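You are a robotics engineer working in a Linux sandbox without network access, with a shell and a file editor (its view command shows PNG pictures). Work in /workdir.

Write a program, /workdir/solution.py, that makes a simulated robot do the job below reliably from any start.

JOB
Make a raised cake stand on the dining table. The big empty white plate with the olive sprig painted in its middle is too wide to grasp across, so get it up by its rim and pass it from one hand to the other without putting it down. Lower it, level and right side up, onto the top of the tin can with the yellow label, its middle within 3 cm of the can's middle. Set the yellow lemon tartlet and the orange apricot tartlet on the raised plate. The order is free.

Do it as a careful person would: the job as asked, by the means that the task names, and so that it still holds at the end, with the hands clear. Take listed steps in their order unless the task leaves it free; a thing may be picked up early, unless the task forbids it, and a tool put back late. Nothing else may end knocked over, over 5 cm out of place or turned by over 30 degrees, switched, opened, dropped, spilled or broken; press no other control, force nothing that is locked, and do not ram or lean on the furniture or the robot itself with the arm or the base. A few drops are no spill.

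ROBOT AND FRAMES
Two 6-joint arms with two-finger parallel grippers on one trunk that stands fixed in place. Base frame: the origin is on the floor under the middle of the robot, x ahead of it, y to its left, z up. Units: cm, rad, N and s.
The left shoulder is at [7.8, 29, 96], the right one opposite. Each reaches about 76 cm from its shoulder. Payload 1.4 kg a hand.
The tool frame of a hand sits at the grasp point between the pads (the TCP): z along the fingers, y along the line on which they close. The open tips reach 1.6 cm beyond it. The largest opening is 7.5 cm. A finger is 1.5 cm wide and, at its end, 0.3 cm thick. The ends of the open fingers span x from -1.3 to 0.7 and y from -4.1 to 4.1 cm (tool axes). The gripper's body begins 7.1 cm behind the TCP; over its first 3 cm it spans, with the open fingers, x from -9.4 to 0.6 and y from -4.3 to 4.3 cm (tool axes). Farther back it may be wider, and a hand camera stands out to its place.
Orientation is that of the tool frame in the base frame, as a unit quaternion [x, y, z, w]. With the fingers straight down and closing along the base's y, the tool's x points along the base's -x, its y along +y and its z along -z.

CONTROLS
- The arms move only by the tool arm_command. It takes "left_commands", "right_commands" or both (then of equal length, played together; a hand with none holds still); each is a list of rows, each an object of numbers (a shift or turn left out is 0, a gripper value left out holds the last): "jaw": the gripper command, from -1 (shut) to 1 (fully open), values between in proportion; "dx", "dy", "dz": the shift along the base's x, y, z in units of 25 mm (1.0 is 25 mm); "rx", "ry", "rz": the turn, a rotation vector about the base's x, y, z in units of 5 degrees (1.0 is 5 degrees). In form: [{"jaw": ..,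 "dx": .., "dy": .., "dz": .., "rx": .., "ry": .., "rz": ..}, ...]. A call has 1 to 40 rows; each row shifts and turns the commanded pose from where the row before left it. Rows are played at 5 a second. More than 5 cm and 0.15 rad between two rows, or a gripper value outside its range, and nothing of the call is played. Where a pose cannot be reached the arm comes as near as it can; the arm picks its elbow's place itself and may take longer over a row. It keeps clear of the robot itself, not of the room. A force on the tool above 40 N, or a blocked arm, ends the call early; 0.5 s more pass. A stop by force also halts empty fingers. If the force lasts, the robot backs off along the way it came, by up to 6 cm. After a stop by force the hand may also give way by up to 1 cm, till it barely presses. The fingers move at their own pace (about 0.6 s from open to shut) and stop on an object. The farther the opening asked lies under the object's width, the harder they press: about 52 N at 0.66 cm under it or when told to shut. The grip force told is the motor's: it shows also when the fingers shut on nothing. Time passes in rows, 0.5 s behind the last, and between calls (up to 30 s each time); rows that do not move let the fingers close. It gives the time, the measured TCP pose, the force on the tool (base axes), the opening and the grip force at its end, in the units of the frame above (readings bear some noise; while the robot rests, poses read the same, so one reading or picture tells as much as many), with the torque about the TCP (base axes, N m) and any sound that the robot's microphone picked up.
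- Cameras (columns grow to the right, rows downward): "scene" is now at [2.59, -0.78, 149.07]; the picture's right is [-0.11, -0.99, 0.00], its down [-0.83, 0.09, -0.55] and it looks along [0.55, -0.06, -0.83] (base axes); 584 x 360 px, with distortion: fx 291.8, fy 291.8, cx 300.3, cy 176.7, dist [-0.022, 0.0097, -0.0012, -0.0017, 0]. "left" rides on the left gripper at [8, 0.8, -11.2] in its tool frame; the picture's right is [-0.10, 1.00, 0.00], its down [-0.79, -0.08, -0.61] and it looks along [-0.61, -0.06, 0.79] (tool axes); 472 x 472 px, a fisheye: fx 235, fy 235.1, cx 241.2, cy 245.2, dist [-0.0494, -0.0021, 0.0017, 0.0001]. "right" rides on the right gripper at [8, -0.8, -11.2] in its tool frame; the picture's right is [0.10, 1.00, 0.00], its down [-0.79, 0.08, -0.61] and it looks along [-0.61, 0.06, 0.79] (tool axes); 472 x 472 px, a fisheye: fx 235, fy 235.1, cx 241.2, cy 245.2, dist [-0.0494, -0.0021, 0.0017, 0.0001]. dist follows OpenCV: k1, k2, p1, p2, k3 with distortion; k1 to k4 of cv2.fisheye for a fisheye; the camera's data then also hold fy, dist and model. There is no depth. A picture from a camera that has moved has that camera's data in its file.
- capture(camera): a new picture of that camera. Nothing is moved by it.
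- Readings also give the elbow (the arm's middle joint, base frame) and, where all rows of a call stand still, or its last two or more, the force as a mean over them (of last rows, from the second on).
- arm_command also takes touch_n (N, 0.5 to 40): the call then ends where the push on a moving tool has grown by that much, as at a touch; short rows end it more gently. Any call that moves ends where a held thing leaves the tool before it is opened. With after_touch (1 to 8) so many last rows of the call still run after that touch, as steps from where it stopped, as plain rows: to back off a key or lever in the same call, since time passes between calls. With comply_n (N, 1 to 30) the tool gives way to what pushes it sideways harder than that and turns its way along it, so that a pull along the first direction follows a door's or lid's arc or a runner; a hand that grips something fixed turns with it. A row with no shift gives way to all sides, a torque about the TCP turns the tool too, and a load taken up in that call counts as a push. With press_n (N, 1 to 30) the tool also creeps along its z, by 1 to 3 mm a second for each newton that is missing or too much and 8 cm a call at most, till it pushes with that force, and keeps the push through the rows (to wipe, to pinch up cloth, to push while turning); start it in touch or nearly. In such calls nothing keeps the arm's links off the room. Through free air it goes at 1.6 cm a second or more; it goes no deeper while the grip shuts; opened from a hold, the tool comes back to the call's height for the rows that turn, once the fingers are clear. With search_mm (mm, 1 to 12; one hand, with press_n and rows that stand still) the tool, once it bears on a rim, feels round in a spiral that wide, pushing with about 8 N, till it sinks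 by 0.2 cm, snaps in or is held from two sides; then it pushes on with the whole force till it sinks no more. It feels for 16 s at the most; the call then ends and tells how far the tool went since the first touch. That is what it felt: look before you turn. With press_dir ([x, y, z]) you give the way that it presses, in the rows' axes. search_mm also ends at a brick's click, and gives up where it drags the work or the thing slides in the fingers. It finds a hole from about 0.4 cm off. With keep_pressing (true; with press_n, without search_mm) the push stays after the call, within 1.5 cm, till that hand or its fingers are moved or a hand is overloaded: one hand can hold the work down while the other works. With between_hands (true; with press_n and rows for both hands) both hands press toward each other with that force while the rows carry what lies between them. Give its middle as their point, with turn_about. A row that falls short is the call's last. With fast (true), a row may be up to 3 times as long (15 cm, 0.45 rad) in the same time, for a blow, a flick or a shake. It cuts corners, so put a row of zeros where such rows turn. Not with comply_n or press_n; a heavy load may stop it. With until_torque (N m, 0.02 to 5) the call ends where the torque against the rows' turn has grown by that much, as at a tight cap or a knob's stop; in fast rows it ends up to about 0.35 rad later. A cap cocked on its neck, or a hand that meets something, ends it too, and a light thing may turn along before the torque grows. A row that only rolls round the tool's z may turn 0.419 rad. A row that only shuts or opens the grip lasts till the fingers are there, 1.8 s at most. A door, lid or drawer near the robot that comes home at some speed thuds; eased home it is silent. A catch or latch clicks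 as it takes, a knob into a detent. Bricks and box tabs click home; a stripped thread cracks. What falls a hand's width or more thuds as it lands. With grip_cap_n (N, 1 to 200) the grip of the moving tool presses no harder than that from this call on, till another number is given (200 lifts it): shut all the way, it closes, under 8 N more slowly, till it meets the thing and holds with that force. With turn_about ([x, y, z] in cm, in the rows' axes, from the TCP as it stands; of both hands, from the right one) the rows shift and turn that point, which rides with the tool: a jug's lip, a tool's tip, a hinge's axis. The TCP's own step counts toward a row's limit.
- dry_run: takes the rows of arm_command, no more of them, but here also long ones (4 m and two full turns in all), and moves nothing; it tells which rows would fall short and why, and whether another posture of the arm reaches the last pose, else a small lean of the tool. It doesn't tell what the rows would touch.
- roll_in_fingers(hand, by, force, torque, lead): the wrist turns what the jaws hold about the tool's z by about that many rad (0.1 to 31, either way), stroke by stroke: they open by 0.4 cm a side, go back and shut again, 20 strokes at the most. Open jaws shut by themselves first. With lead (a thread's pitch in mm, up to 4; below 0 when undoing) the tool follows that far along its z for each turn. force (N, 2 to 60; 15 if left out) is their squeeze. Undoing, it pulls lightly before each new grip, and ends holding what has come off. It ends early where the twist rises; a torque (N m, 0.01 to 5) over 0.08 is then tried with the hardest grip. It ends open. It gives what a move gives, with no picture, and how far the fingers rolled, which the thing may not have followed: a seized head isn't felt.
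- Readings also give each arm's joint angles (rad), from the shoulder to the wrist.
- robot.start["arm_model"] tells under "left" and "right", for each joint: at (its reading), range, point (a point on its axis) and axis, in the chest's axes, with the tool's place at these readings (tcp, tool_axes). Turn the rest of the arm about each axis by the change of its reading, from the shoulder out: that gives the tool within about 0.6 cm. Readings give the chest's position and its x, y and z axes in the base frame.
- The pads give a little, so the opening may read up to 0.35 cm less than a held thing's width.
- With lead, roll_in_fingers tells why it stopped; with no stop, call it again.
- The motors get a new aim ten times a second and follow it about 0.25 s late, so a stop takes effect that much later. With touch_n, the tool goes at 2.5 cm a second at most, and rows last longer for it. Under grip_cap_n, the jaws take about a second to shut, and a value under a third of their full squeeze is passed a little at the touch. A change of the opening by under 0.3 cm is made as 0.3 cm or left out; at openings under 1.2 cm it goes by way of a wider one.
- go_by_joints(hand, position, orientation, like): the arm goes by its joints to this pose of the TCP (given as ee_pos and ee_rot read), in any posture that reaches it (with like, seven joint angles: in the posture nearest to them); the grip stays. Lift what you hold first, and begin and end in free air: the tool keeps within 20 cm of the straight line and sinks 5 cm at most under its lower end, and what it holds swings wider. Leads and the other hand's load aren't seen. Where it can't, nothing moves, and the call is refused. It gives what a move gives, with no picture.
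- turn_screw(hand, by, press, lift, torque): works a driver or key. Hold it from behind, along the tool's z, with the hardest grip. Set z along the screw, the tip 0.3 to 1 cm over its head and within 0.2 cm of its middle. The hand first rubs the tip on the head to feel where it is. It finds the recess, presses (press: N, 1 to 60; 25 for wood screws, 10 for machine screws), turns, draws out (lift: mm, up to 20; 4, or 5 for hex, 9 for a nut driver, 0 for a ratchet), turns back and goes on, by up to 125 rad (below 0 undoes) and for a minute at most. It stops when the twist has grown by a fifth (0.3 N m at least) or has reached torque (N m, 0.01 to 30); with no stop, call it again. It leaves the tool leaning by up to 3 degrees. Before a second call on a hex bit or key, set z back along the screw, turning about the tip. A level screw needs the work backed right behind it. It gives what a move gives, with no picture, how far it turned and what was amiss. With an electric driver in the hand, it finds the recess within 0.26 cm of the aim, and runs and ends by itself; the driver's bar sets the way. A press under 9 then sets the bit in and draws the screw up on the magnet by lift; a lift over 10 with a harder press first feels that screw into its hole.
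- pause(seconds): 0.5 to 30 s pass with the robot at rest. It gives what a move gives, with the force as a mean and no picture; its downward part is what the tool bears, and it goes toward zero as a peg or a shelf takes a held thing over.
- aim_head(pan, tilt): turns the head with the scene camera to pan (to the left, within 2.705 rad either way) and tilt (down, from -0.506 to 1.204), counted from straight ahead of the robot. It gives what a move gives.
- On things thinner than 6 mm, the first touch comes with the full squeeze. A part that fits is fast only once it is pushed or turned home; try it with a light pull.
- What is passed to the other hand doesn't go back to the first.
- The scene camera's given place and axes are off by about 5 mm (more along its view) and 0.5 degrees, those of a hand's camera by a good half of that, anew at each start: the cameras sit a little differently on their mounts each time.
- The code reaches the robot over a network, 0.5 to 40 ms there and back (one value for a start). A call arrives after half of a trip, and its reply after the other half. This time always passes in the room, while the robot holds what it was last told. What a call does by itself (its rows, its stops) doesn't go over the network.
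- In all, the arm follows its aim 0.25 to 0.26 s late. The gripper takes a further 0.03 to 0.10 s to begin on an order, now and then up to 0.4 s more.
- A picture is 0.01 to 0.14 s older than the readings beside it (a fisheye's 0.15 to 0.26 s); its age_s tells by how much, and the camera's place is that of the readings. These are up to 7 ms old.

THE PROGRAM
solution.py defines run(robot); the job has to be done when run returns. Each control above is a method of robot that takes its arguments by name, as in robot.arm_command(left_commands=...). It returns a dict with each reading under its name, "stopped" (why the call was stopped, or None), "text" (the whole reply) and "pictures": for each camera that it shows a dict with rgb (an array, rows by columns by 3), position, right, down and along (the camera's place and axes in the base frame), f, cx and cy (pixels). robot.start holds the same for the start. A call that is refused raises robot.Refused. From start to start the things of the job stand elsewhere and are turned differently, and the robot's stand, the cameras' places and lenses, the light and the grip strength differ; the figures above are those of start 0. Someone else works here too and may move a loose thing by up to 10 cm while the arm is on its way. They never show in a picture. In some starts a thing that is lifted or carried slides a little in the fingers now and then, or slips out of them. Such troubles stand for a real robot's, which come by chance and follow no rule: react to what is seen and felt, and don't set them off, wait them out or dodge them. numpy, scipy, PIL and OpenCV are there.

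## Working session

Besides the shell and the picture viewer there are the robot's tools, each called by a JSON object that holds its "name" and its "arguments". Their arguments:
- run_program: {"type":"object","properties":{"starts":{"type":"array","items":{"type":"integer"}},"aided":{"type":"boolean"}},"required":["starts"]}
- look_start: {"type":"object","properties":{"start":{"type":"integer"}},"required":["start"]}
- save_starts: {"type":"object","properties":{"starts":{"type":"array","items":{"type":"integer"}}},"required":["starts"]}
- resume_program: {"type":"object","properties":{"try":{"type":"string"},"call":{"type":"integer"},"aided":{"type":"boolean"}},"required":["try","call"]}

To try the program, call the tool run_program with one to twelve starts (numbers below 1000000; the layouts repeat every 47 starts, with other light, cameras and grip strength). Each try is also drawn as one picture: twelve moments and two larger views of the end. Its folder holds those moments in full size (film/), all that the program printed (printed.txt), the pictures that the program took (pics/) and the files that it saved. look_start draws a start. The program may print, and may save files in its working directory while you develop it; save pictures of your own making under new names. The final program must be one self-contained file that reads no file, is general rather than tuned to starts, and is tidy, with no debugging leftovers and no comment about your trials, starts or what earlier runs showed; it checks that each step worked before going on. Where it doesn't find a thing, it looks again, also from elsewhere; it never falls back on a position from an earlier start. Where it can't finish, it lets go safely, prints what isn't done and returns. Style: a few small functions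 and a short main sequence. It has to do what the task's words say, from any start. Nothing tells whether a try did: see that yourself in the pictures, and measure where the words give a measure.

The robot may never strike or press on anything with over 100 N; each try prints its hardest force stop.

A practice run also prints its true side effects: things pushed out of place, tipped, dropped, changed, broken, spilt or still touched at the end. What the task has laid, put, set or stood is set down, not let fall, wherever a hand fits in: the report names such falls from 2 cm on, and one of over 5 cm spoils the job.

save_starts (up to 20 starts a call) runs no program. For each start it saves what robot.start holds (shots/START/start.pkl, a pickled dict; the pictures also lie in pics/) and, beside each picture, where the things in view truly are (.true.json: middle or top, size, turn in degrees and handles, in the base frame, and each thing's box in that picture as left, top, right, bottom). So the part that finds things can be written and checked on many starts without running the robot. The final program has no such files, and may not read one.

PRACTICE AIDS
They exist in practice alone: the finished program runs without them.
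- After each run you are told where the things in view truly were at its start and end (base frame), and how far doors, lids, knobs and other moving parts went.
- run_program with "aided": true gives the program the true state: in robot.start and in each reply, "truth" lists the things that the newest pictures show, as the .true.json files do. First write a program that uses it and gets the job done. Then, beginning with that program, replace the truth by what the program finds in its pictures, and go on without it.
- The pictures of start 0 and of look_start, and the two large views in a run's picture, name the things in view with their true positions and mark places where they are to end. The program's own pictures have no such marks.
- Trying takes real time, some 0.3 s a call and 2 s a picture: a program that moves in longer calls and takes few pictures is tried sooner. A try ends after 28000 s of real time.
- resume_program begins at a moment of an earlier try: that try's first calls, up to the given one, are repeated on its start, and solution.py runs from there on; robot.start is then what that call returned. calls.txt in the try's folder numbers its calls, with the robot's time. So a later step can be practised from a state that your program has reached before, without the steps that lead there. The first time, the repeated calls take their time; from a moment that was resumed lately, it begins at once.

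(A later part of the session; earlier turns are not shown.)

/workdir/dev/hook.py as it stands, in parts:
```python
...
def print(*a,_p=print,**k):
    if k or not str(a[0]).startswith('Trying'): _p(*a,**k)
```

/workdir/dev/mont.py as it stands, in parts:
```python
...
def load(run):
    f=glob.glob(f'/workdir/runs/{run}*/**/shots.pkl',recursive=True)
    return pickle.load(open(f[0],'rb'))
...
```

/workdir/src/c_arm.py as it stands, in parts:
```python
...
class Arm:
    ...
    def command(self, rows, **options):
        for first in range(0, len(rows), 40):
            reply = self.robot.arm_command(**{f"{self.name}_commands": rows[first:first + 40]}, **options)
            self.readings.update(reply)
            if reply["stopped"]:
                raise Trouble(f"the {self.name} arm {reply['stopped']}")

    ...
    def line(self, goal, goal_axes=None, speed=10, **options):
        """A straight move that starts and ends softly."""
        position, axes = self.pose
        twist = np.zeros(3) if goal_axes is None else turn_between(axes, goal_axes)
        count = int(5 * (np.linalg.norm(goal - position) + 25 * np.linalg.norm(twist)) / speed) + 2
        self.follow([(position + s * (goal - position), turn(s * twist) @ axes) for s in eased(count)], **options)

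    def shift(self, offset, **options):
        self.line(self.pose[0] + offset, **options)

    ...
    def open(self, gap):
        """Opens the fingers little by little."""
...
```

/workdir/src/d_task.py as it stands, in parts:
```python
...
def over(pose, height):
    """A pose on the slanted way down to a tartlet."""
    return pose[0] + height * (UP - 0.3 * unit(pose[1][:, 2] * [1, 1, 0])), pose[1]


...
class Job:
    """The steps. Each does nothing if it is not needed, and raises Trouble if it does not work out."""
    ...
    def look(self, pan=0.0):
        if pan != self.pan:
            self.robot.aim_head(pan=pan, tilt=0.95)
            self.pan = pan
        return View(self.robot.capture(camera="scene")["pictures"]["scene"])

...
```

```bash
cd /workdir && cat src/d_task.py
```

```text
# ---------------------------------------------------------------- planning

LEVEL_PITCH = deg(12)           # fingers that hold the rim at this pitch hold the plate level
RIM_GRIP = (9.7, 1.0)           # where they hold it: distance from its middle, height over its foot
SCOOP = dict(pitch=deg(19), roll=deg(87))   # the lower finger lies almost flat, with only its tip on the table
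WAIST = {"lemon": 1.55, "apricot": 2.6}     # the height at which a tartlet is held
SOFT_GRIP = 2.0                 # N; far too little to dent a tartlet
CAN_HEIGHT = SHAPES["can"][-1, 1]
CARRY_HEIGHT = CAN_HEIGHT + 5.5
STATION = (52, -6)              # both hands reach a plate that is held over this place
ASIDE = {"left": (48, 25), "right": (53, -28)}      # here a held plate is out of the way
MOST_TRIES = 5


def rim_pose(arm, plate, heading, distance=RIM_GRIP[0], height=RIM_GRIP[1], pitch=LEVEL_PITCH, roll=deg(90)):
    """The hand at the plate's rim, one finger over the other."""
    lean = tipping(plate.axis)
    return (plate.foot + lean @ (height * UP - distance * bearing(heading)),
            lean @ grip_frame(heading, pitch, -arm.side * roll))


def tartlet_pose(name, foot, axes):
    """The hand round a tartlet, with the fingertips just clear of what it stands on."""
    return backed((foot + WAIST[name] * UP, axes), 0.55)


def backed(pose, distance):
    """A pose farther back along the fingers."""
    return pose[0] - distance * pose[1][:, 2], pose[1]


def over(pose, height):
    """A pose on the slanted way down to a tartlet."""
    return pose[0] + height * (UP - 0.3 * unit(pose[1][:, 2] * [1, 1, 0])), pose[1]


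def clearance(pose, gap, things):
    """The least room between the hand, taken as a set of balls, and the things (name: foot)."""
    balls = [(-4.4, 0, -12.5, 3.3), (-4.4, 0, -17, 4), (*Arm.CAMERA, 2), (4, 0, -12, 1.2)]
    for side in (1, -1):
        balls += [(-2, 2 * side, -8.5, 2.8), (-7, 2 * side, -8.5, 2.8)]
        balls += [(x, side * (gap / 2 + y), z, r) for x, y, z, r in (
            (-0.3, 0.3, 0.8, 0.9), (-0.5, 0.7, -2, 1.3), (-3.5, 0.7, -2.5, 1.3),
            (-1, 1.2, -5.5, 1.9), (-4.4, 1.2, -5.5, 1.9), (-7.6, 1.2, -6.5, 1.9))]
    balls = np.array(balls)
    middles, room = pose[0] + balls[:, :3] @ pose[1].T, np.inf
    for name, foot in things.items():
        beside = np.linalg.norm((middles - foot)[:, :2], axis=1) - SHAPES[name][:, 0].max()
        above = middles[:, 2] - foot[2] - SHAPES[name][-1, 1]
        room = min(room, (np.hypot(np.maximum(beside, 0), np.maximum(above, 0)) - balls[:, 3]).min())
    return room


def in_the_way(plate, arm, pose):
    """Whether a plate that is held up comes near the arm when that reaches for this pose."""
    wrist = backed(pose, arm.HAND)[0]
    return min(apart(plate.foot, point) for point in (*np.linspace(arm.base, wrist), *np.linspace(wrist, pose[0]))) < 22


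def holding_heading(arm, foot):
    """The heading at which the arm holds a level plate there, and can let go of it, most easily."""
    def merit(heading):
        grip = rim_pose(arm, level_at(foot), heading)
        return arm.ease(grip, backed(grip, 7))
    return max(direction(arm.base, foot) - arm.side * deg(np.arange(-10, 60, 2.5)), key=merit)


def scooping_heading(arm, plate, things):
    """The heading at which the arm gets under the rim most easily, clear of the things near it."""
    def merit(heading):
        way = [rim_pose(arm, plate, heading, *stop, **SCOOP) for stop in ((16.5, 9), (15, 2.3), (9, 2.3))]
        lifted = [rim_pose(arm, plate, heading, height=height) for height in (5, 12)]
        return arm.ease(*way, *lifted) + 0.1 * min(4, *(clearance(pose, 3, things) for pose in way))
    return max(direction(arm.base, plate.foot) + deg(np.arange(-20, 70, 2.5)), key=merit)


def tartlet_grip(arm, name, foot, things):
    """The hand's pose and opening with which it reaches a tartlet and keeps clear of the things near it."""
    straight = direction(arm.base, foot)

    def merit(choice):
        heading, pitch, gap = choice
        grip = tartlet_pose(name, foot, grip_frame(heading, pitch))
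        room = min(clearance(over(grip, height), gap, things) for height in (0, 5))
        return (0.5 * min(room, 3) + 1.5 * min(room, 1) + 10 * min(arm.ease(grip, over(grip, 10)), 0.2) + 0.4 * gap
                - 0.3 * abs(heading - straight) - 2 * abs(pitch - deg(44)))
    pitches = deg(np.arange(38 if name == "lemon" else 32, 47, 2))     # flatter, the camera meets the table
    heading, pitch, gap = max(product(straight + deg(np.arange(-60, 61, 6)), pitches, (7.5, 6.3)), key=merit)
    return tartlet_pose(name, foot, grip_frame(heading, pitch)), gap


def free_place(plate, axes, others):
    """A place on the plate's flat floor, counted from its foot, where the fingers clear the other tartlet."""
    heading = direction(np.zeros(3), axes[:, 2])
    places = [4.4 * bearing(heading + deg(angle)) for angle in (110, -135, 135, -110, 80, -80, 180, 0)]

    def merit(place):
        room = clearance((plate.foot + place + 3.2 * UP, axes), 5.8, others)
        return min([room, 0.5] + [apart(plate.foot + place, foot) - 5 for foot in others.values()])
    return max(places, key=merit) + PLATE_FLOOR * UP


# ---------------------------------------------------------------- the job

class Job:
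    """The steps. Each does nothing if it is not needed, and raises Trouble if it does not work out."""

    def __init__(self, robot):
        self.robot, self.readings = robot, dict(robot.start)
        self.left, self.right = Arm(robot, "left", self.readings), Arm(robot, "right", self.readings)
        self.table, self.pan = DINING_HEIGHT, None
        self.can = None             # the can, as last seen
        self.rest = None            # where the plate lay
        self.plate_grip = None      # the plate in the axes of the hand that holds it
        self.picked_at = None       # the pose in which the held tartlet was taken
        self.passed = False
        self.tries = dict.fromkeys(TARTLETS, 0)

    # -- looking

    def look(self, pan=0.0):
        if pan != self.pan:
            self.robot.aim_head(pan=pan, tilt=0.95)
            self.pan = pan
        return View(self.robot.capture(camera="scene")["pictures"]["scene"])

    def search(self, finder, what):
        """Looks ahead and, if that shows nothing, to both sides."""
        for pan in (0.0, -0.4, 0.4):
            view = self.look(pan)
            seen = finder(view)
            if seen:
                return seen, view
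        raise Trouble(f"the {what} is not to be seen")

    def above(self, place, height=0.0):
        return np.array([place[0], place[1], self.table + height])

    def spot_can(self, view, plate=None):
        """Notes where the can stands, unless the held plate hides part of it."""
        can = find_can(view, self.above((60, 0)), 38)
        if not can or plate and any(covered(view, "plate", plate, can.foot + p) for p in ring_points(SHAPES["can"], 8)):
            return None
        self.can = can
        return can

    def obstacles(self):
        return {"can": self.can.foot} if self.can else {}

    def raised_plate(self, view):
        """The plate, if it lies on the can. Its height then tells more exactly how far off the can stands."""
        plate = self.can and find_plate(view, self.can.foot + CAN_HEIGHT * UP, 6)
        if not plate or abs(plate.foot[2] - self.can.foot[2] - CAN_HEIGHT) > 2.5 or tilt(plate.axis) > deg(5):
            return None
        self.table, sight = plate.foot[2] - CAN_HEIGHT, self.can.foot + CAN_HEIGHT / 2 * UP - view.place
        self.can = level_at(self.can.foot + sight * (self.table - self.can.foot[2]) / sight[2])
        return plate

    def held_plate(self, arm, view=None):
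        """The plate as the head camera sees it in this hand."""
        position, axes = arm.pose
        foot = position + axes @ self.plate_grip.foot
        plate = fit(view or self.look(), "plate", foot, axes @ self.plate_grip.axis, reach=12)
        if arm.gap < 0.1 or plate.quality < 0.35 or np.linalg.norm(plate.foot - foot) > 5:
            raise Trouble(f"the plate is not to be seen in the {arm.name} hand")
        self.note_grip(arm, plate)
        return plate

    def note_grip(self, arm, plate):
        position, axes = arm.pose
        arm.load = "plate"
        self.plate_grip = Seen((plate.foot - position) @ axes, plate.axis @ axes, plate.quality)

    @staticmethod
    def plate_from(arm, near):
        """The plate as this hand's camera sees it, which makes up for the errors of the arm's readings."""
        view = arm.look()
        plate = max((fit(view, "plate", near.foot, near.axis, reach) for reach in (24, 10)), key=lambda seen: seen.quality)
        if plate.quality < 0.35 or apart(plate.foot, near.foot) > 4.5:
            raise Trouble(f"the plate is not where the {arm.name} hand expects it")
        return plate

    # -- the plate

    def carry(self, arm, foot):
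        """Brings the held plate to this place, in stages after each of which it is levelled anew."""
        heading, plate = holding_heading(arm, foot), self.held_plate(arm)
        stages = int(apart(plate.foot, foot) / 15) + 1
        for share in [*1 / np.arange(stages, 0, -1), 1, 1]:
            if tilt(plate.axis) < deg(1.7) and np.linalg.norm(plate.foot - foot) < 0.9:
                break
            (position, axes), middle = arm.pose, self.plate_grip.foot
            spin = turn(share * (heading - direction(position, plate.foot)) * UP) @ tipping(plate.axis).T
            goal = plate.foot + (foot - plate.foot) * [share, share, 1] + spin @ (position - plate.foot), spin @ axes
            arm.line(*moved(goal, arm.sag(arm.pose, middle) - arm.sag(goal, middle)), speed=9)
            plate = self.held_plate(arm)
        if tilt(plate.axis) > deg(6) or np.linalg.norm(plate.foot - foot) > 2.5:
            raise Trouble(f"the {arm.name} hand does not get the plate to its place")
        return plate

    def pinch(self, arm, plate):
        arm.shut()
        if not 0.1 < arm.gap < 1:
            raise Trouble(f"the {arm.name} hand missed the rim")
        self.note_grip(arm, plate)

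    def scoop(self, arm, seen):
        """Puts the lower finger under the rim, lays it on the table and slides it in deep."""
        heading = scooping_heading(arm, seen, self.obstacles())
        at = lambda distance, height: rim_pose(arm, plate, heading, distance, height, **SCOOP)
        plate = seen
        arm.swing(*at(16.5, 9), gap=3.0)
        for distance, height in ((15.5, 5), (14.8, 2.8)):
            plate = self.plate_from(arm, plate)
            arm.settle(*at(distance, height))
        plate = self.plate_from(arm, plate)
        arm.line(*at(10.2, 2.8), speed=3)
        arm.shift((at(10.2, 1.3)[0] - arm.pose[0]) * UP, speed=3)
        for _ in range(3):
            plate = self.plate_from(arm, plate)
            if apart(plate.foot, arm.pose[0]) < 10.2:
                break
            arm.shift((at(9.0, 2)[0] - arm.pose[0]) * [1, 1, 0], speed=2.5)
        if apart(plate.foot, arm.pose[0]) > 11:
            raise Trouble("the finger does not get under the rim")
        self.pinch(arm, plate)

    def take_rim(self, arm, seen):
        """Takes the rim of a plate that is off the table."""
        heading, plate = holding_heading(arm, seen.foot), seen
        arm.swing(*rim_pose(arm, plate, heading, 18, 14), gap=5.5)
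        for distance, height in ((16, 10), (16, 7)):
            plate = self.plate_from(arm, plate)
            arm.settle(*rim_pose(arm, plate, heading, distance, height))
        grip = rim_pose(arm, self.plate_from(arm, plate), heading)
        arm.settle(*backed(grip, 6), speed=5)
        arm.settle(*grip, speed=4)
        self.pinch(arm, seen)

    def hoist(self, arm, foot):
        """Takes up the weight of the plate that is pinched there, and brings it up to carrying height."""
        position, axes = arm.pose
        heading = direction(np.zeros(3), axes[:, 2])
        levelling = turn((LEVEL_PITCH + np.arcsin(axes[2, 2])) * bearing(heading + np.pi / 2))
        lifted = position + 6 * UP - 1.5 * bearing(heading), levelling @ axes
        arm.line(*moved(lifted, -arm.sag(lifted, self.plate_grip.foot)), speed=6)
        self.note_grip(arm, level_at(arm.pose[0] + RIM_GRIP[0] * bearing(heading) - 2 * UP))
        self.carry(arm, self.above(foot, CARRY_HEIGHT))

    def lift_plate(self):
        if "plate" in (self.left.load, self.right.load):
            return
        raised = self.passed and self.raised_plate(self.look())
        if not raised:
            seen, view = self.search(lambda view: find_plate(view, self.above((55, -10)), 50), "plate")
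            self.table, self.rest, self.passed = seen.foot[2], seen.foot, False
            self.spot_can(view)
            self.scoop(self.right, seen)
            self.hoist(self.right, seen.foot)
        elif apart(raised.foot, self.can.foot) > 2.2:
            self.take_rim(self.left, raised)
            self.hoist(self.left, raised.foot)

    def hand_over(self):
        giver, taker = self.right, self.left
        if giver.load != "plate":
            return
        if taker.load != "plate":
            self.take_rim(taker, self.carry(giver, self.above(STATION, CARRY_HEIGHT)))
        plate = self.held_plate(taker)
        sags = [arm.sag(arm.pose, (plate.foot - arm.pose[0]) @ arm.pose[1]) for arm in (taker, giver)]
        self.readings.update(self.robot.arm_command(left_commands=rows_for(-sags[0], 10),
                                                    right_commands=rows_for(sags[1], 10)))
        self.held_plate(taker)
        self.passed = True
        self.withdraw(giver)

    def can_is_below(self, arm, height):
        """Whether the hand's camera sees the can under the middle of the level plate, held at this height."""
        position, axes = arm.pose
        lean = axes @ grip_frame(0, LEVEL_PITCH, -arm.side * deg(90)).T
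        foot = position + lean @ [RIM_GRIP[0], 0, -height - RIM_GRIP[1]]
        can = fit(arm.look(), "can", foot, lean @ UP, reach=20)
        return can.quality > 0.4 and apart(can.foot, foot) < 2.2

    def lower_onto_can(self, arm, unmoved):
        """Lowers the plate onto the can's place. Unless the can is known to stay there, it watches it meanwhile."""
        top = self.above(self.can.foot, CAN_HEIGHT)
        self.carry(arm, self.above(top, CARRY_HEIGHT))
        plate = self.carry(arm, top + 2.5 * UP)
        if unmoved or self.can_is_below(arm, plate.foot[2] - self.table):
            arm.shift(top - plate.foot, speed=2)
            if unmoved or self.can_is_below(arm, CAN_HEIGHT):
                return True
        self.carry(arm, self.above(top, CARRY_HEIGHT))
        return False

    def set_on_can(self):
        arm, unmoved = self.left, False
        if arm.load != "plate":
            return
        for _ in range(4):
            before = self.can
            if before and self.lower_onto_can(arm, unmoved):
                unloading = arm.sag(arm.pose, self.plate_grip.foot) * [0.4, 0.4, 1, 1, 1, 1]
                arm.command(rows_for(unloading, 12))
                return self.withdraw(arm)
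            plate = self.carry(arm, self.above(ASIDE["left"], CARRY_HEIGHT))
            self.search(lambda view: self.spot_can(view, plate), "can")
            unmoved = before and apart(before.foot, self.can.foot) < 1.2
        raise Trouble("the can does not stay in one place")

    # -- the tartlets

    def tartlets_on_table(self):
        view = self.look()
        plate = self.held_plate(self.right, view)
        self.spot_can(view, plate)
        found = {name: find_tartlet(view, name, self.above((58, 8)), 36, can=self.can, plate=plate) for name in TARTLETS}
        return {name: seen.foot for name, seen in found.items() if seen}

    def spot_tartlet(self, name):
        """Where a tartlet stands on the table, and what stands around it."""
        arm, found = self.left, self.tartlets_on_table()
        if name not in found or self.tries[name] == 3:
            self.carry(self.right, self.above(ASIDE["right"], CARRY_HEIGHT))
            found = self.tartlets_on_table()
        foot, things = found.pop(name, None), self.obstacles()
        if foot is not None and self.tries[name] != 3:
            return foot, {**found, **things}
        for x, y, heading in ((50, 24, -35), (42, 8, 0), (45, 30, 10)):
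            arm.swing(self.above((x, y), 23), grip_frame(deg(heading), deg(50)), gap=7.5)
            seen = find_tartlet(arm.look(), name, self.above((x, y)) + 10 * bearing(deg(heading)), 24, can=self.can)
            if seen:
                return self.above(seen.foot), {**found, **things}
        raise Trouble(f"the {name} tartlet is not to be seen")

    def pick_tartlet(self, name):
        arm = self.left
        self.tries[name] += 1
        foot, things = self.spot_tartlet(name)
        grip, gap = tartlet_grip(arm, name, foot, things)
        if in_the_way(self.held_plate(self.right), arm, grip):
            self.carry(self.right, self.above(ASIDE["right"], CARRY_HEIGHT))
        arm.swing(*arm.within_reach(over(grip, 18)), gap=gap)
        for height in (11, 5):
            arm.settle(*arm.within_reach(over(grip, height)))
            seen = find_tartlet(arm.look(), name, foot, 4.8)
            if not seen:
                raise Trouble(f"the {name} tartlet is not where it was")
            foot, grip = seen.foot, tartlet_pose(name, seen.foot, grip[1])
        if apart(grip[0], arm.within_reach(grip)[0]) > 1.6:
            raise Trouble(f"the {name} tartlet is out of reach")
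        arm.settle(*arm.within_reach(grip), speed=5)
        arm.shut(SOFT_GRIP)
        if not 3 < arm.gap < 5.2:
            raise Trouble(f"the fingers missed the {name} tartlet")
        arm.load, self.picked_at = name, grip
        arm.line(*over(grip, 17), speed=8)

    def place_tartlet(self):
        arm, station = self.left, self.above(STATION, CARRY_HEIGHT)
        heading, axes = direction(arm.base, station), self.picked_at[1]
        axes = turn((heading - direction(np.zeros(3), axes[:, 2])) * UP) @ axes
        arm.line(station + 10 * UP - 22 * bearing(heading - 0.4), axes, speed=14)
        plate = self.carry(self.right, station)
        place = free_place(plate, axes, tartlets_on(self.look(), plate))
        at = lambda height: over(tartlet_pose(arm.load, plate.foot + tipping(plate.axis) @ place, axes), height)
        arm.settle(*at(8))
        plate = self.plate_from(arm, plate)
        arm.settle(*at(2.5))
        arm.settle(*at(-0.1), speed=3)
        self.withdraw(arm)

    def serve(self, name):
        """Sets a tartlet on the plate that the right hand holds."""
        while self.right.load == "plate" and self.left.load != "plate":
            if not self.left.load:
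                view = self.look()
                if name in tartlets_on(view, self.held_plate(self.right, view)) or self.tries[name] >= MOST_TRIES:
                    return
                self.pick_tartlet(name)
            self.place_tartlet()

    # -- clearing up

    def withdraw(self, arm):
        """Opens the hand, takes it away from whatever it was at and parks it."""
        position, axes = arm.pose
        if apart(position, arm.base) > 28 or position[2] < arm.base[2]:
            if axes[2, 2] < -0.45:
                arm.open(5.8)
            else:
                arm.open(3 if position[2] < self.table + 6 else 5)
                arm.line(*backed(arm.pose, 8), speed=5)
            rise = max(self.table + CARRY_HEIGHT + 10 - arm.pose[0][2], 0)
            arm.line(*over(arm.pose, rise), speed=8)
        arm.load = None
        arm.park()

    def clear_hands(self):
        """Takes away each hand that holds nothing, or no longer does."""
        self.readings.update(self.robot.pause(seconds=1))
        for arm in (self.left, self.right):
            if not arm.load or arm.gap < (0.1 if arm.load == "plate" else 3):
                self.withdraw(arm)

    def put_back(self):
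        """Sets whatever the hands still hold down on the table."""
        self.clear_hands()
        for arm in (self.left, self.right):
            if arm.load in TARTLETS:
                arm.line(*over(self.picked_at, 17))
                arm.settle(*self.picked_at, speed=5)
            elif arm.load and not (arm is self.left and self.right.load):
                spot = self.rest + max(apart(self.rest, arm.base) - 80, 0) * bearing(direction(self.rest, arm.base))
                heading = holding_heading(arm, spot)
                arm.line(*rim_pose(arm, level_at(spot + CARRY_HEIGHT * UP), heading))
                arm.line(*rim_pose(arm, level_at(spot), heading, **SCOOP), speed=4)
            self.withdraw(arm)

    def shortcomings(self):
        """What is still wrong with the plate, and what with the tartlets."""
        view = self.look()
        plate = self.raised_plate(view)
        if not plate:
            return ["the plate is not on the can"], []
        return (["the plate is off the can's middle"] * (apart(plate.foot, self.can.foot) > 2.2),
                [f"the {name} tartlet is not on the plate" for name in TARTLETS if name not in tartlets_on(view, plate)])


def run(robot):
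    job, missing = Job(robot), []
    for _ in range(14):
        try:
            job.clear_hands()
            job.lift_plate()
            for name in TARTLETS:
                job.serve(name)
            job.hand_over()
            job.set_on_can()
            faults, missing = job.shortcomings()
        except Trouble as trouble:
            faults = [str(trouble)]
        if not faults:
            break
        print("Trying again:", faults[0])
    else:
        try:
            job.put_back()
        except Trouble as trouble:
            faults.append(str(trouble))
    print("Not done: " + "; ".join(faults + missing) if faults + missing else "Done.")
```

```bash
cd /workdir && cat src/b_vision.py; cat dev/hook.py; cat dev/x.sh
```

```text
# ---------------------------------------------------------------- seeing

class View:
    """A picture with its camera, and the colour measures that tell the things from the wood."""

    def __init__(self, picture):
        self.rgb = picture["rgb"].astype(np.float32)
        self.place = np.array(picture["position"], float)
        self.axes = Rotation.from_matrix(np.column_stack([picture[k] for k in ("right", "down", "along")])).as_matrix()
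        self.focal = np.array([picture["f"], picture.get("fy", picture["f"])])
        self.centre = np.array([picture["cx"], picture["cy"]])
        self.dist = picture.get("dist", np.zeros(5))
        self.fisheye = picture.get("model") == "fisheye"
        smooth = cv2.GaussianBlur(self.rgb, (0, 0), 0.7)
        r, g, b = np.moveaxis(np.log(smooth + 12), 2, 0)
        self.yellow, self.red, self.light = 2 * g - r - b, r - g, smooth.max(axis=2)

    def project(self, points):
        x, y, z = np.moveaxis((points - self.place) @ self.axes, -1, 0)
        if self.fisheye:
            off = np.hypot(x, y) + 1e-9
            angle = np.arctan2(off, z)
            gain = angle * np.polyval([*self.dist[::-1], 1], angle ** 2) / off
            u, v = x * gain, y * gain
        else:
            k1, k2, p1, p2, k3 = self.dist
            x, y = x / np.maximum(z, 1), y / np.maximum(z, 1)
            r2 = x * x + y * y
            gain = np.polyval([k3, k2, k1, 1], r2)
            u = x * gain + 2 * p1 * x * y + p2 * (r2 + 2 * x * x)
            v = y * gain + 2 * p2 * x * y + p1 * (r2 + 2 * y * y)
        return np.stack([u, v], -1) * self.focal + self.centre

    def at(self, image, points):
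        """The image's values where these points of the room show."""
        return sample(image, self.project(points))

    def likeness(self, name, near):
        """An image that is about 1 on this kind of thing and 0 or less on what lies around it."""
        if name == "plate":
            white = np.median(self.at(self.rgb, ring_points([(4, 0.4), (7, 0.4), (9, 0.9)]) + near), axis=0)
            return 1 - np.linalg.norm(self.rgb - white, axis=2) / 70
        around = ring_points([(r, 0) for r in ((9, 12, 15) if name == "can" else (4.5, 5.5, 7))]) + near
        lit = self.at(self.light, around) > 0.6 * np.percentile(self.at(self.light, around), 75)
        if name == "can":
            wood = np.percentile(self.at(self.red, around)[lit], 60) if lit.any() else 0.4
            return (wood - self.red) / 0.2
        ground = np.median(self.at(self.yellow, around)[lit]) if lit.any() else 0.0
        if name == "lemon":
            return 2.5 * (self.yellow - ground) / max(self.fruit_colour(near)[0] - ground, 0.3) - 0.8
        return (self.yellow - ground) / 0.3

    def fruit_colour(self, foot):
        """How yellow and how red a tartlet that stands there is, where it is yellowest."""
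        points = ring_points(product((0.4, 1.2), (1.5, 2.5, 3.5)), 12) + foot
        yellow, red = self.at(self.yellow, points), self.at(self.red, points)
        fruit = yellow >= np.percentile(yellow, 70)
        return yellow[fruit].mean(), red[fruit].mean()


def sample(image, pixels):
    flat = pixels.reshape(-1, 2).astype(np.float32)
    rows = np.resize(flat, (len(flat) // 1000 + 1, 1000, 2))
    values = cv2.remap(image, rows, None, cv2.INTER_LINEAR, borderMode=cv2.BORDER_CONSTANT)
    return values.reshape(-1, *image.shape[2:])[:len(flat)].reshape(pixels.shape[:-1] + image.shape[2:])


def ring_points(rings, count=72):
    angle = np.linspace(0, 2 * np.pi, count, endpoint=False)
    return np.vstack([np.column_stack([r * np.cos(angle), r * np.sin(angle), np.full(count, z)]) for r, z in rings])


def outline(view, name, foot, axis, count=120):
    """Evenly spaced points of a thing, in its own frame, that lie on its outline in this view."""
    body = ring_points(SHAPES[name])
    pixels = view.project(body @ tipping(axis).T + foot)
    loop = cv2.convexHull(pixels.astype(np.float32), returnPoints=False)[:, 0]
    loop = np.append(loop, loop[0])
    run = np.append(0, np.cumsum(np.linalg.norm(np.diff(pixels[loop], axis=0), axis=1)))
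    steps = np.linspace(0, run[-1], count, endpoint=False)
    return np.column_stack([np.interp(steps, run, c) for c in body[loop].T])


def edges_along(view, image, pixels, outward, reach):
    """For each outline pixel: how far outward the image drops, and whether it clearly does."""
    steps = np.arange(-reach - 2, reach + 2.1, 0.5)
    spots = pixels[:, None] + steps[:, None] * outward[:, None]
    profile = sample(image, spots)
    capped = np.clip(profile, 0, 1)
    drop = capped[:, 1:-7] - capped[:, 7:-1] + 0.1 * np.tanh(profile[:, 2:-6] - profile[:, 6:-2])
    best = drop.argmax(axis=1)
    rows, window = np.arange(len(pixels))[:, None], best[:, None] + np.arange(8)
    slope = np.maximum(-np.diff(profile, axis=1), 0)[rows, window] ** 2 + 1e-9
    unhidden = sample(view.light, spots)[rows, window].min(axis=1) > 0.3 * np.median(view.light)
    return (slope * (steps[window] + 0.25)).sum(axis=1) / slope.sum(axis=1), (drop.max(axis=1) > 0.3) & unhidden


def fit(view, name, foot, axis=UP, reach=8, standing=False):
    """Fits a thing's outline to the picture. Only the plate may tilt; a standing thing keeps its height."""
    start = np.append(foot, axis[:2] / axis[2])
    free = np.array([1, 1, not standing, name == "plate", name == "plate"], float)
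    pose = lambda d: ((start + d * free)[:3], unit(np.append((start + d * free)[3:], 1)))
    change = np.zeros(5)
    for width in (reach, 0.6 * reach, 4, 3, 2):
        body = outline(view, name, *pose(change))
        shown = lambda d: view.project(body @ tipping(pose(d)[1]).T + pose(d)[0])
        pixels = shown(change)
        outward = unit((np.roll(pixels, -1, 0) - np.roll(pixels, 1, 0))[:, ::-1] * [1, -1])
        offset, clear = edges_along(view, view.likeness(name, pose(change)[0]), pixels, outward, width)
        misses = lambda d: (((shown(d) - pixels) * outward).sum(axis=1) - offset)[clear]
        for scale in (max(width / 4, 0.7), 0.7):
            change = least_squares(lambda d: np.append(misses(d), d * [0.1, 0.1, 0.1, 1, 1]), change,
                                   loss="cauchy", f_scale=scale, x_scale=[1, 1, 1, 0.05, 0.05]).x
    return Seen(*pose(change), np.sum(np.abs(misses(change)) < (1.5 if view.fisheye else 0.9)) / len(body))


def spots_like(view, name, image, centre, span, count=4):
    """The places on a level square round centre where the thing's outline holds most of the image."""
    shape, step = SHAPES[name], 1.5 if name == "plate" else 0.8
    ticks = np.arange(-span, span + 0.1, step)
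    feet = centre + np.stack(np.meshgrid(ticks, ticks, [0.0], indexing="ij"), -1)[:, :, 0]
    middle = (shape[0, 1] + shape[-1, 1]) / 2 * UP
    sight = unit(feet + middle - view.place)[:, :, None]
    across = unit(np.cross(sight, UP))
    angle = np.linspace(0, 2 * np.pi, 12, endpoint=False)[:, None] + 0.1
    ways = np.cos(angle) * across + np.sin(angle) * np.cross(sight, across)
    flat = ways * [1, 1, 0]
    ring = shape[np.argmax(np.linalg.norm(flat, axis=-1)[..., None] * shape[:, 0] + ways[..., 2:] * shape[:, 1], -1)]
    border = ring[..., :1] * unit(flat) + ring[..., 1:] * UP - middle
    value = lambda offsets: view.at(image, feet[:, :, None] + middle + offsets)
    inside = (value(0.35 * border) + value(0.75 * border)).mean(axis=-1) / 2
    outside = np.sort(value(border + 1.3 * ways), axis=-1)
    score = inside - outside[..., 3 if name in TARTLETS else 0:].mean(axis=-1)
    peaks = score == maximum_filter(score, size=int(2 * shape[:, 0].max() / step) | 1)
    order = np.argsort(-score[peaks])[:count]
    return list(zip(feet[peaks][order], score[peaks][order]))


def paleness(view):
    """About 1 on what is much less red than the wood, 0 on the wood."""
    lit = view.light > 0.8 * np.median(view.light)
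    return np.clip((np.percentile(view.red[lit], 60) - view.red) / 0.25, 0, 1) * lit


def find_plate(view, centre, span):
    """The plate with the olive sprig, with its foot near the height of centre."""
    for foot, _ in spots_like(view, "plate", paleness(view), centre, span):
        seen = fit(view, "plate", foot, reach=20 if view.fisheye else 8)
        blue = view.at(view.rgb, ring_points([(r, 0.4) for r in np.arange(0.5, 4, 0.3)]) + seen.foot)[:, 2]
        if seen.quality > 0.4 and abs(seen.foot[2] - centre[2]) < 6 and blue.min() < 0.9 * blue.max():
            return seen
    return None


def find_can(view, centre, span):
    """The can: a pale upright cylinder with yellow on it."""
    for foot, score in spots_like(view, "can", paleness(view), centre, span, count=6):
        seen = fit(view, "can", foot, reach=16 if view.fisheye else 5, standing=not view.fisheye)
        label = view.at(view.yellow, ring_points([(3.8, z) for z in (2, 4, 6)]) + seen.foot)
        if score > 0.25 and seen.quality > 0.3 and np.percentile(label, 97) > np.median(view.yellow) + 0.4:
            return seen
    return None


def covered(view, name, seen, point):
    """Whether a point shows within a thing's outline."""
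    border = view.project(outline(view, name, seen.foot, seen.axis) @ tipping(seen.axis).T + seen.foot)
    return cv2.pointPolygonTest(border.astype(np.float32), tuple(view.project(point)), True) > -1


def kind_of_tartlet(view, foot, least_lemon):
    """The lemon tartlet is by far the yellower."""
    yellow, red = view.fruit_colour(foot)
    return "lemon" if yellow - red > least_lemon else "apricot"


def find_tartlet(view, name, centre, span, **others):
    """A small spot of the tartlet's colour that is not on one of the other things."""
    spots = [foot for foot, score in spots_like(view, name, view.yellow, centre, span, count=8) if score > 0.135
             and not any(covered(view, *other, foot + 2 * UP) for other in others.items() if other[1])]
    found = map(level_at, spots)
    if view.fisheye:
        found = sorted((fit(view, name, foot, reach=15) for foot in [centre] + spots), key=lambda seen: -seen.quality)
    return next((seen for seen in found if seen.quality > 0.35 and np.all(np.abs(seen.foot - centre) <= [span, span, 6])
                 and kind_of_tartlet(view, seen.foot, 0.4 if view.fisheye else 0.5) == name), None)


def tartlets_on(view, plate):
    """The feet of the tartlets that stand on the plate, by name."""
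    spots = spots_like(view, "apricot", view.yellow, plate.foot + PLATE_FLOOR * UP, 10, count=3)
    feet = [foot for foot, score in spots if score > 0.12 and apart(foot, plate.foot) < 10]
    return dict(zip(TARTLETS if len(feet) != 1 else [kind_of_tartlet(view, feet[0], 0.4)], feet))


# ======== dev hook
import sys as _sys, pickle as _pickle, traceback as _tb
np.set_printoptions(precision=1, suppress=True, linewidth=200)
_LOG=open('log.txt','w'); _SHOTS=[]; _T={}
def _log(*a): print(*a,file=_LOG,flush=True)
def _who():
    f=_sys._getframe(2); out=[]
    while f:
        if type(f.f_locals.get('self')).__name__=='Job' and f.f_code.co_name not in('look','<lambda>','held_plate'): out.append(f'{f.f_code.co_name}:{f.f_lineno}')
        f=f.f_back
    return '<'.join(out[:2])
def _hpr(R):
    z=R[:,2]; h=np.arctan2(z[1],z[0]); p=-np.arcsin(z[2]); F=grip_frame(h,p)
    return np.degrees([h,p,np.arctan2(R[:,0]@F[:,1],R[:,0]@F[:,0])]).round().astype(int)
class _Spy:
    def __init__(s,r): s._r=r; s.start=r.start; s.Refused=r.Refused; s.n=0; s.last=r.start
    def __getattr__(s,name):
        def f(**k):
            r=getattr(s._r,name)(**k); s.n+=1
            tr=''
            for t in r.get('truth') or []:
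                if 'centre' in t and t['name'][:3] in('din','lem','apr','can'):
                    new=(tuple(t['centre']),t.get('tilt')); key=t['name'][:3]
                    if _T.get(key)!=new and name=='capture': tr+=f" [{key} {np.array(t['centre'])-[0,0,dict(din=.9,lem=1.6,apr=2.3,can=5.75)[key]]} {t.get('tilt')}]"; _T[key]=new
            if name=='capture':
                _SHOTS.append(dict(tag=f'#{s.n} '+_who(),cam=k['camera'],pic=r['pictures'][k['camera']],truth=r.get('truth'),state={a:b for a,b in s.last.items() if a not in('pictures','text','truth')}))
                _log(f"#{s.n} {_who()} PIC{len(_SHOTS)-1} {k['camera']}{tr}")
            elif name=='arm_command':
                s.last=r; h='left' if 'left_commands' in k else 'right'
                _log(f"#{s.n} {_who()} t{r['clock']:.0f} {h[0]} {np.array(r[h+'_ee_pos'])} {_hpr(Rotation.from_quat(r[h+'_ee_rot']).as_matrix())} F{np.array(r[h+'_wrist_force']).round().astype(int)} g{r[h+'_finger_gap']} {r[h+'_grip_force']:.0f}N {r['stopped'] or ''}" +''.join(' NOTE '+l[:260] for l in r['text'].split('\n') if l.strip() and not l.startswith(('clock','left_','right_','chest','head pan','stopped in')) and 'joints allow' not in l))
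            return r
        return f
_fit=fit
def fit(view,name,*a,**k):
    s=_fit(view,name,*a,**k); _log(f'      fit {name} {s.foot} ax{np.degrees(s.axis[:2])} q{s.quality:.2f}')
    if _SHOTS: _SHOTS[-1].setdefault('fits',[]).append((name,tuple(s),a,k))
    return s
_ton=tartlets_on
def tartlets_on(view,plate):
    r=_ton(view,plate); _log('      on plate',list(r),[round(float(x[1]),2) for x in spots_like(view,"apricot",view.yellow,plate.foot+PLATE_FLOOR*UP,10,count=3)]); return r
_Trouble=Trouble.__init__
def _ti(s,*a): _log('!!!! TROUBLE',*a); Exception.__init__(s,*a)
Trouble.__init__=_ti
_run=run
def run(robot):
    try: _run(_Spy(robot))
    except Trouble as e: print('uncaught',e)
    finally: _pickle.dump(_SHOTS,open('shots.pkl','wb'))

def print(*a,_p=print,**k):
    if k or not str(a[0]).startswith('Trying'): _p(*a,**k)
#!/bin/sh
# experiment: src code + given run()
cd /workdir; cat src/a_base.py src/b_vision.py src/c_arm.py src/d_task.py "$1" dev/hook.py > solution.py
```

```bash
cd /workdir && cat dev/x2.py; ls runs | tail -20; for s in 56 60; do grep -n -B3 -A3 "pick_tartlet" runs/030_start$s/log.txt | grep -v fit | tail -22; done; python3 - <<'E'
import json,glob
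S=set()
for f in glob.glob('shots/*/pics/*scene*.true.json'):
    for t in json.load(open(f)) if isinstance(json.load(open(f)),list) else json.load(open(f)).get('things',[]):
        if 'tart' in t['name']: S.add((t['name'],tuple(t['size'])))
print(S)
E
```

```text
def run(robot):
    job=Job(robot); arm=job.left
    for aim in (4.4,4.2,4.1,4.0,3.9,3.8,3.7,3.6):
        arm.command([{"jaw": 5.0/3.75-1}]*3)
        t=job.readings['clock']
        arm.command([{"jaw": aim/3.75-1}]*3, grip_cap_n=2); a=(round(job.readings['clock']-t,1),arm.gap,job.readings['left_grip_force'])
        arm.command([{}]*4); print(aim,a,arm.gap,job.readings['left_grip_force'])
    arm.open(7.5)
    arm.line(*over(arm.pose,5))
    arm.look()
024_start33
024_start45
025_start0
026_start0
027_start0
028_start0
029_start0
030_start56
030_start58
030_start60
030_start61
030_start63
030_start64
030_start76
030_start78
030_start80
030_start82
030_start87
030_start88
031_start60
64-#40 carry:612<place_tartlet:791 PIC14 scene [lem [ 41.3  12.8 104.5] 1]
--
102:#60 pick_tartlet:768<serve:807 PIC23 scene
104:#61 carry:612<pick_tartlet:769 PIC24 scene
106:#62 carry:620<pick_tartlet:769 t101 r [ 46.3 -23.   93.9] [35 13 86] F[ 3  0 -8] g0.32 50N 
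107:#63 carry:621<pick_tartlet:769 PIC25 scene [din [ 53.8 -16.7  92.9] 1] [lem [ 55.6 -12.7  93.8] 1]
109:#64 carry:620<pick_tartlet:769 t104 r [ 44.7 -32.6  94.4] [18 13 83] F[-1  0 -5] g0.32 50N 
110:#65 carry:621<pick_tartlet:769 PIC26 scene [din [ 53.8 -28.7  93.4] 3] [lem [ 56.6 -25.3  94.2] 3]
112:#66 carry:620<pick_tartlet:769 t106 r [ 44.8 -32.5  94.5] [19 12 85] F[-2  2 -4] g0.32 50N 
113:#67 carry:621<pick_tartlet:769 PIC27 scene [din [ 53.8 -28.4  93.7] 1] [lem [ 56.6 -25.1  94.6] 1]
115:#68 pick_tartlet:770<serve:807 t112 l [56.2 13.2 98.9] [-19  44   0] F[-4  2 -1] g7.45 0N 
116:#69 pick_tartlet:772<serve:807 t114 l [58.8 12.2 91.9] [-19  43   0] F[0 0 2] g7.45 0N 
117:#70 pick_tartlet:772<serve:807 t115 l [58.5 12.4 91.3] [-19  44   0] F[0 1 2] g7.45 0N 
118:#71 pick_tartlet:773<serve:807 PIC28 left
121:#72 pick_tartlet:772<serve:807 t117 l [60.2 10.9 83.5] [-18  45   0] F[-2  1  1] g7.45 0N 
122:#73 pick_tartlet:772<serve:807 t118 l [60.4 10.7 83.6] [-18  44   0] F[-5  1  0] g7.45 0N 
123:#74 pick_tartlet:773<serve:807 PIC29 left
126:#75 pick_tartlet:779<serve:807 t120 l [61.7 10.3 78.8] [-18  44   0] F[-6  3  1] g7.45 0N 
127:#76 pick_tartlet:780<serve:807 t126 l [62.1 10.3 79.1] [-18  43   0] F[0 1 0] g3.24 5N 
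128:#77 pick_tartlet:784<serve:807 t129 l [56.8 12.2 94.1] [-18  46   0] F[ 2 -1 -2] g3.24 6N 
129-#78 place_tartlet:790<serve:808 t132 l [ 41.8  13.2 105.5] [-38  43   0] F[ 4 -1  1] g3.24 6N 
130-#79 carry:612<place_tartlet:791 PIC30 scene [apr [ 42.2  12.8 103. ] 2]
119:#71 pick_tartlet:772<serve:807 t114 l [55.4 13.9 91.5] [-18  44   0] F[ 1 -2  1] g7.49 0N 
120:#72 pick_tartlet:773<serve:807 PIC29 left
123:#73 pick_tartlet:772<serve:807 t116 l [57.1 12.1 85.1] [-19  45   0] F[-4  3  0] g7.49 0N 
124:#74 pick_tartlet:772<serve:807 t117 l [57.6 11.8 85.5] [-18  44   0] F[-2  2  2] g7.49 0N 
125:#75 pick_tartlet:773<serve:807 PIC30 left [apr [57.4  2.2 76.5] 0]
127-!!!! TROUBLE the apricot tartlet is not where it was
128-#77 withdraw:822<clear_hands:831 t122 l [ 52.5  13.1 103.3] [-17  45   0] F[ 0  0 -2] g7.49 0N 
--
140:#82 pick_tartlet:768<serve:807 PIC34 scene
142:#83 pick_tartlet:770<serve:807 t136 l [51.9  5.1 98.6] [-29  44   0] F[-4  2 -2] g7.49 0N 
143:#84 pick_tartlet:772<serve:807 t137 l [53.9  4.  92.4] [-28  43   0] F[0 0 2] g7.49 0N 
144:#85 pick_tartlet:772<serve:807 t138 l [54.   4.2 91.2] [-28  44   0] F[-4  2  0] g7.49 0N 
145:#86 pick_tartlet:773<serve:807 PIC35 left
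148:#87 pick_tartlet:772<serve:807 t140 l [56.1  2.4 85.8] [-28  45   0] F[-4  3  0] g7.49 0N 
149:#88 pick_tartlet:772<serve:807 t141 l [56.4  2.  85.8] [-28  44   0] F[-4  3  0] g7.49 0N 
150:#89 pick_tartlet:773<serve:807 PIC36 left
153:#90 pick_tartlet:779<serve:807 t144 l [57.7  1.1 81. ] [-28  43   0] F[1 0 1] g7.49 0N 
154:#91 pick_tartlet:779<serve:807 t145 l [57.3  1.2 80.5] [-28  44   0] F[1 0 1] g7.49 0N 
155:#92 pick_tartlet:780<serve:807 t150 l [57.2  1.2 80.4] [-28  44   0] F[ 6 -4  1] g3.25 7N 
156:#93 pick_tartlet:784<serve:807 t154 l [52.7  3.7 95.8] [-28  46   0] F[ 0  0 -3] g3.25 7N 
157-#94 place_tartlet:790<serve:808 t156 l [ 41.5  13.  105.8] [-38  43   0] F[ 2 -2  1] g3.25 7N 
158-#95 carry:612<place_tartlet:791 PIC37 scene [apr [ 41.5  13.3 102. ] 2]
{('apricot tartlet', (4.6, 4.6, 4.6)), ('lemon tartlet', (4.6, 4.6, 3.2))}
```

```bash
cd /workdir && cat > dev/x3.py <<'E'
def run(robot):
    job=Job(robot); arm=job.left
    for aim in (5.0,4.65,4.3,3.95):
        t=job.readings['clock']
        arm.command([{"jaw": aim/3.75-1}]*4, grip_cap_n=2); a=(round(job.readings['clock']-t,1),arm.gap,job.readings['left_grip_force'])
        arm.command([{}]*4); print(aim,a,arm.gap,job.readings['left_grip_force'])
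    arm.line(*over(arm.pose,17),speed=8)
    print(arm.gap,job.readings['left_grip_force'])
    arm.look()
    arm.shift(np.array([-10,10,5.]),speed=14)
    print(arm.gap,job.readings['left_grip_force'])
    arm.look()
E
dev/x.sh dev/x3.py
```

```text
(no output)
```

{"name": "resume_program", "arguments": {"try": "030_start60", "call": 91, "aided": true}}

```text
start 60: the program ran to its end; ended at 159 s after 8 calls; force stops 0; side effects: apricot tartlet is still touched; dinner plate is still touched; picture: runs/032_start60/film.png
truly, at the start (base frame, cm): dinner plate middle [58.1, -44.4, 77.4], turned 82.0 degrees; can of fruit middle [61.3, -13.5, 82.2], turned -25.0 degrees; lemon tartlet middle [47.7, 5.4, 78.1], turned -37.0 degrees; apricot tartlet middle [58.2, 11.9, 78.8], turned -166.0 degrees
truly, at the end (base frame, cm): dinner plate middle [52.3, -28.9, 91.9], turned 86.0 degrees; can of fruit middle [61.3, -13.5, 82.2], turned -25.0 degrees; lemon tartlet middle [55.6, -26.5, 93.2], turned -82.0 degrees; apricot tartlet middle [57.3, 2.0, 78.8], turned -163.0 degrees; flower jug middle [95.1, 24.6, 86.6], turned 130.0 degrees; wire napkin holder middle [83.0, 39.5, 81.1], turned 166.0 degrees
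5.0 (3.2, 4.78, 0.1) 4.78 0.1
4.65 (1.3, 4.47, 0.0) 4.47 0.1
4.3 (1.9, 4.11, 1.4) 4.13 1.5
uncaught the left arm stopped in row 4 (left hand): the held thing left the tool; the commanded pose is now the measured one
```

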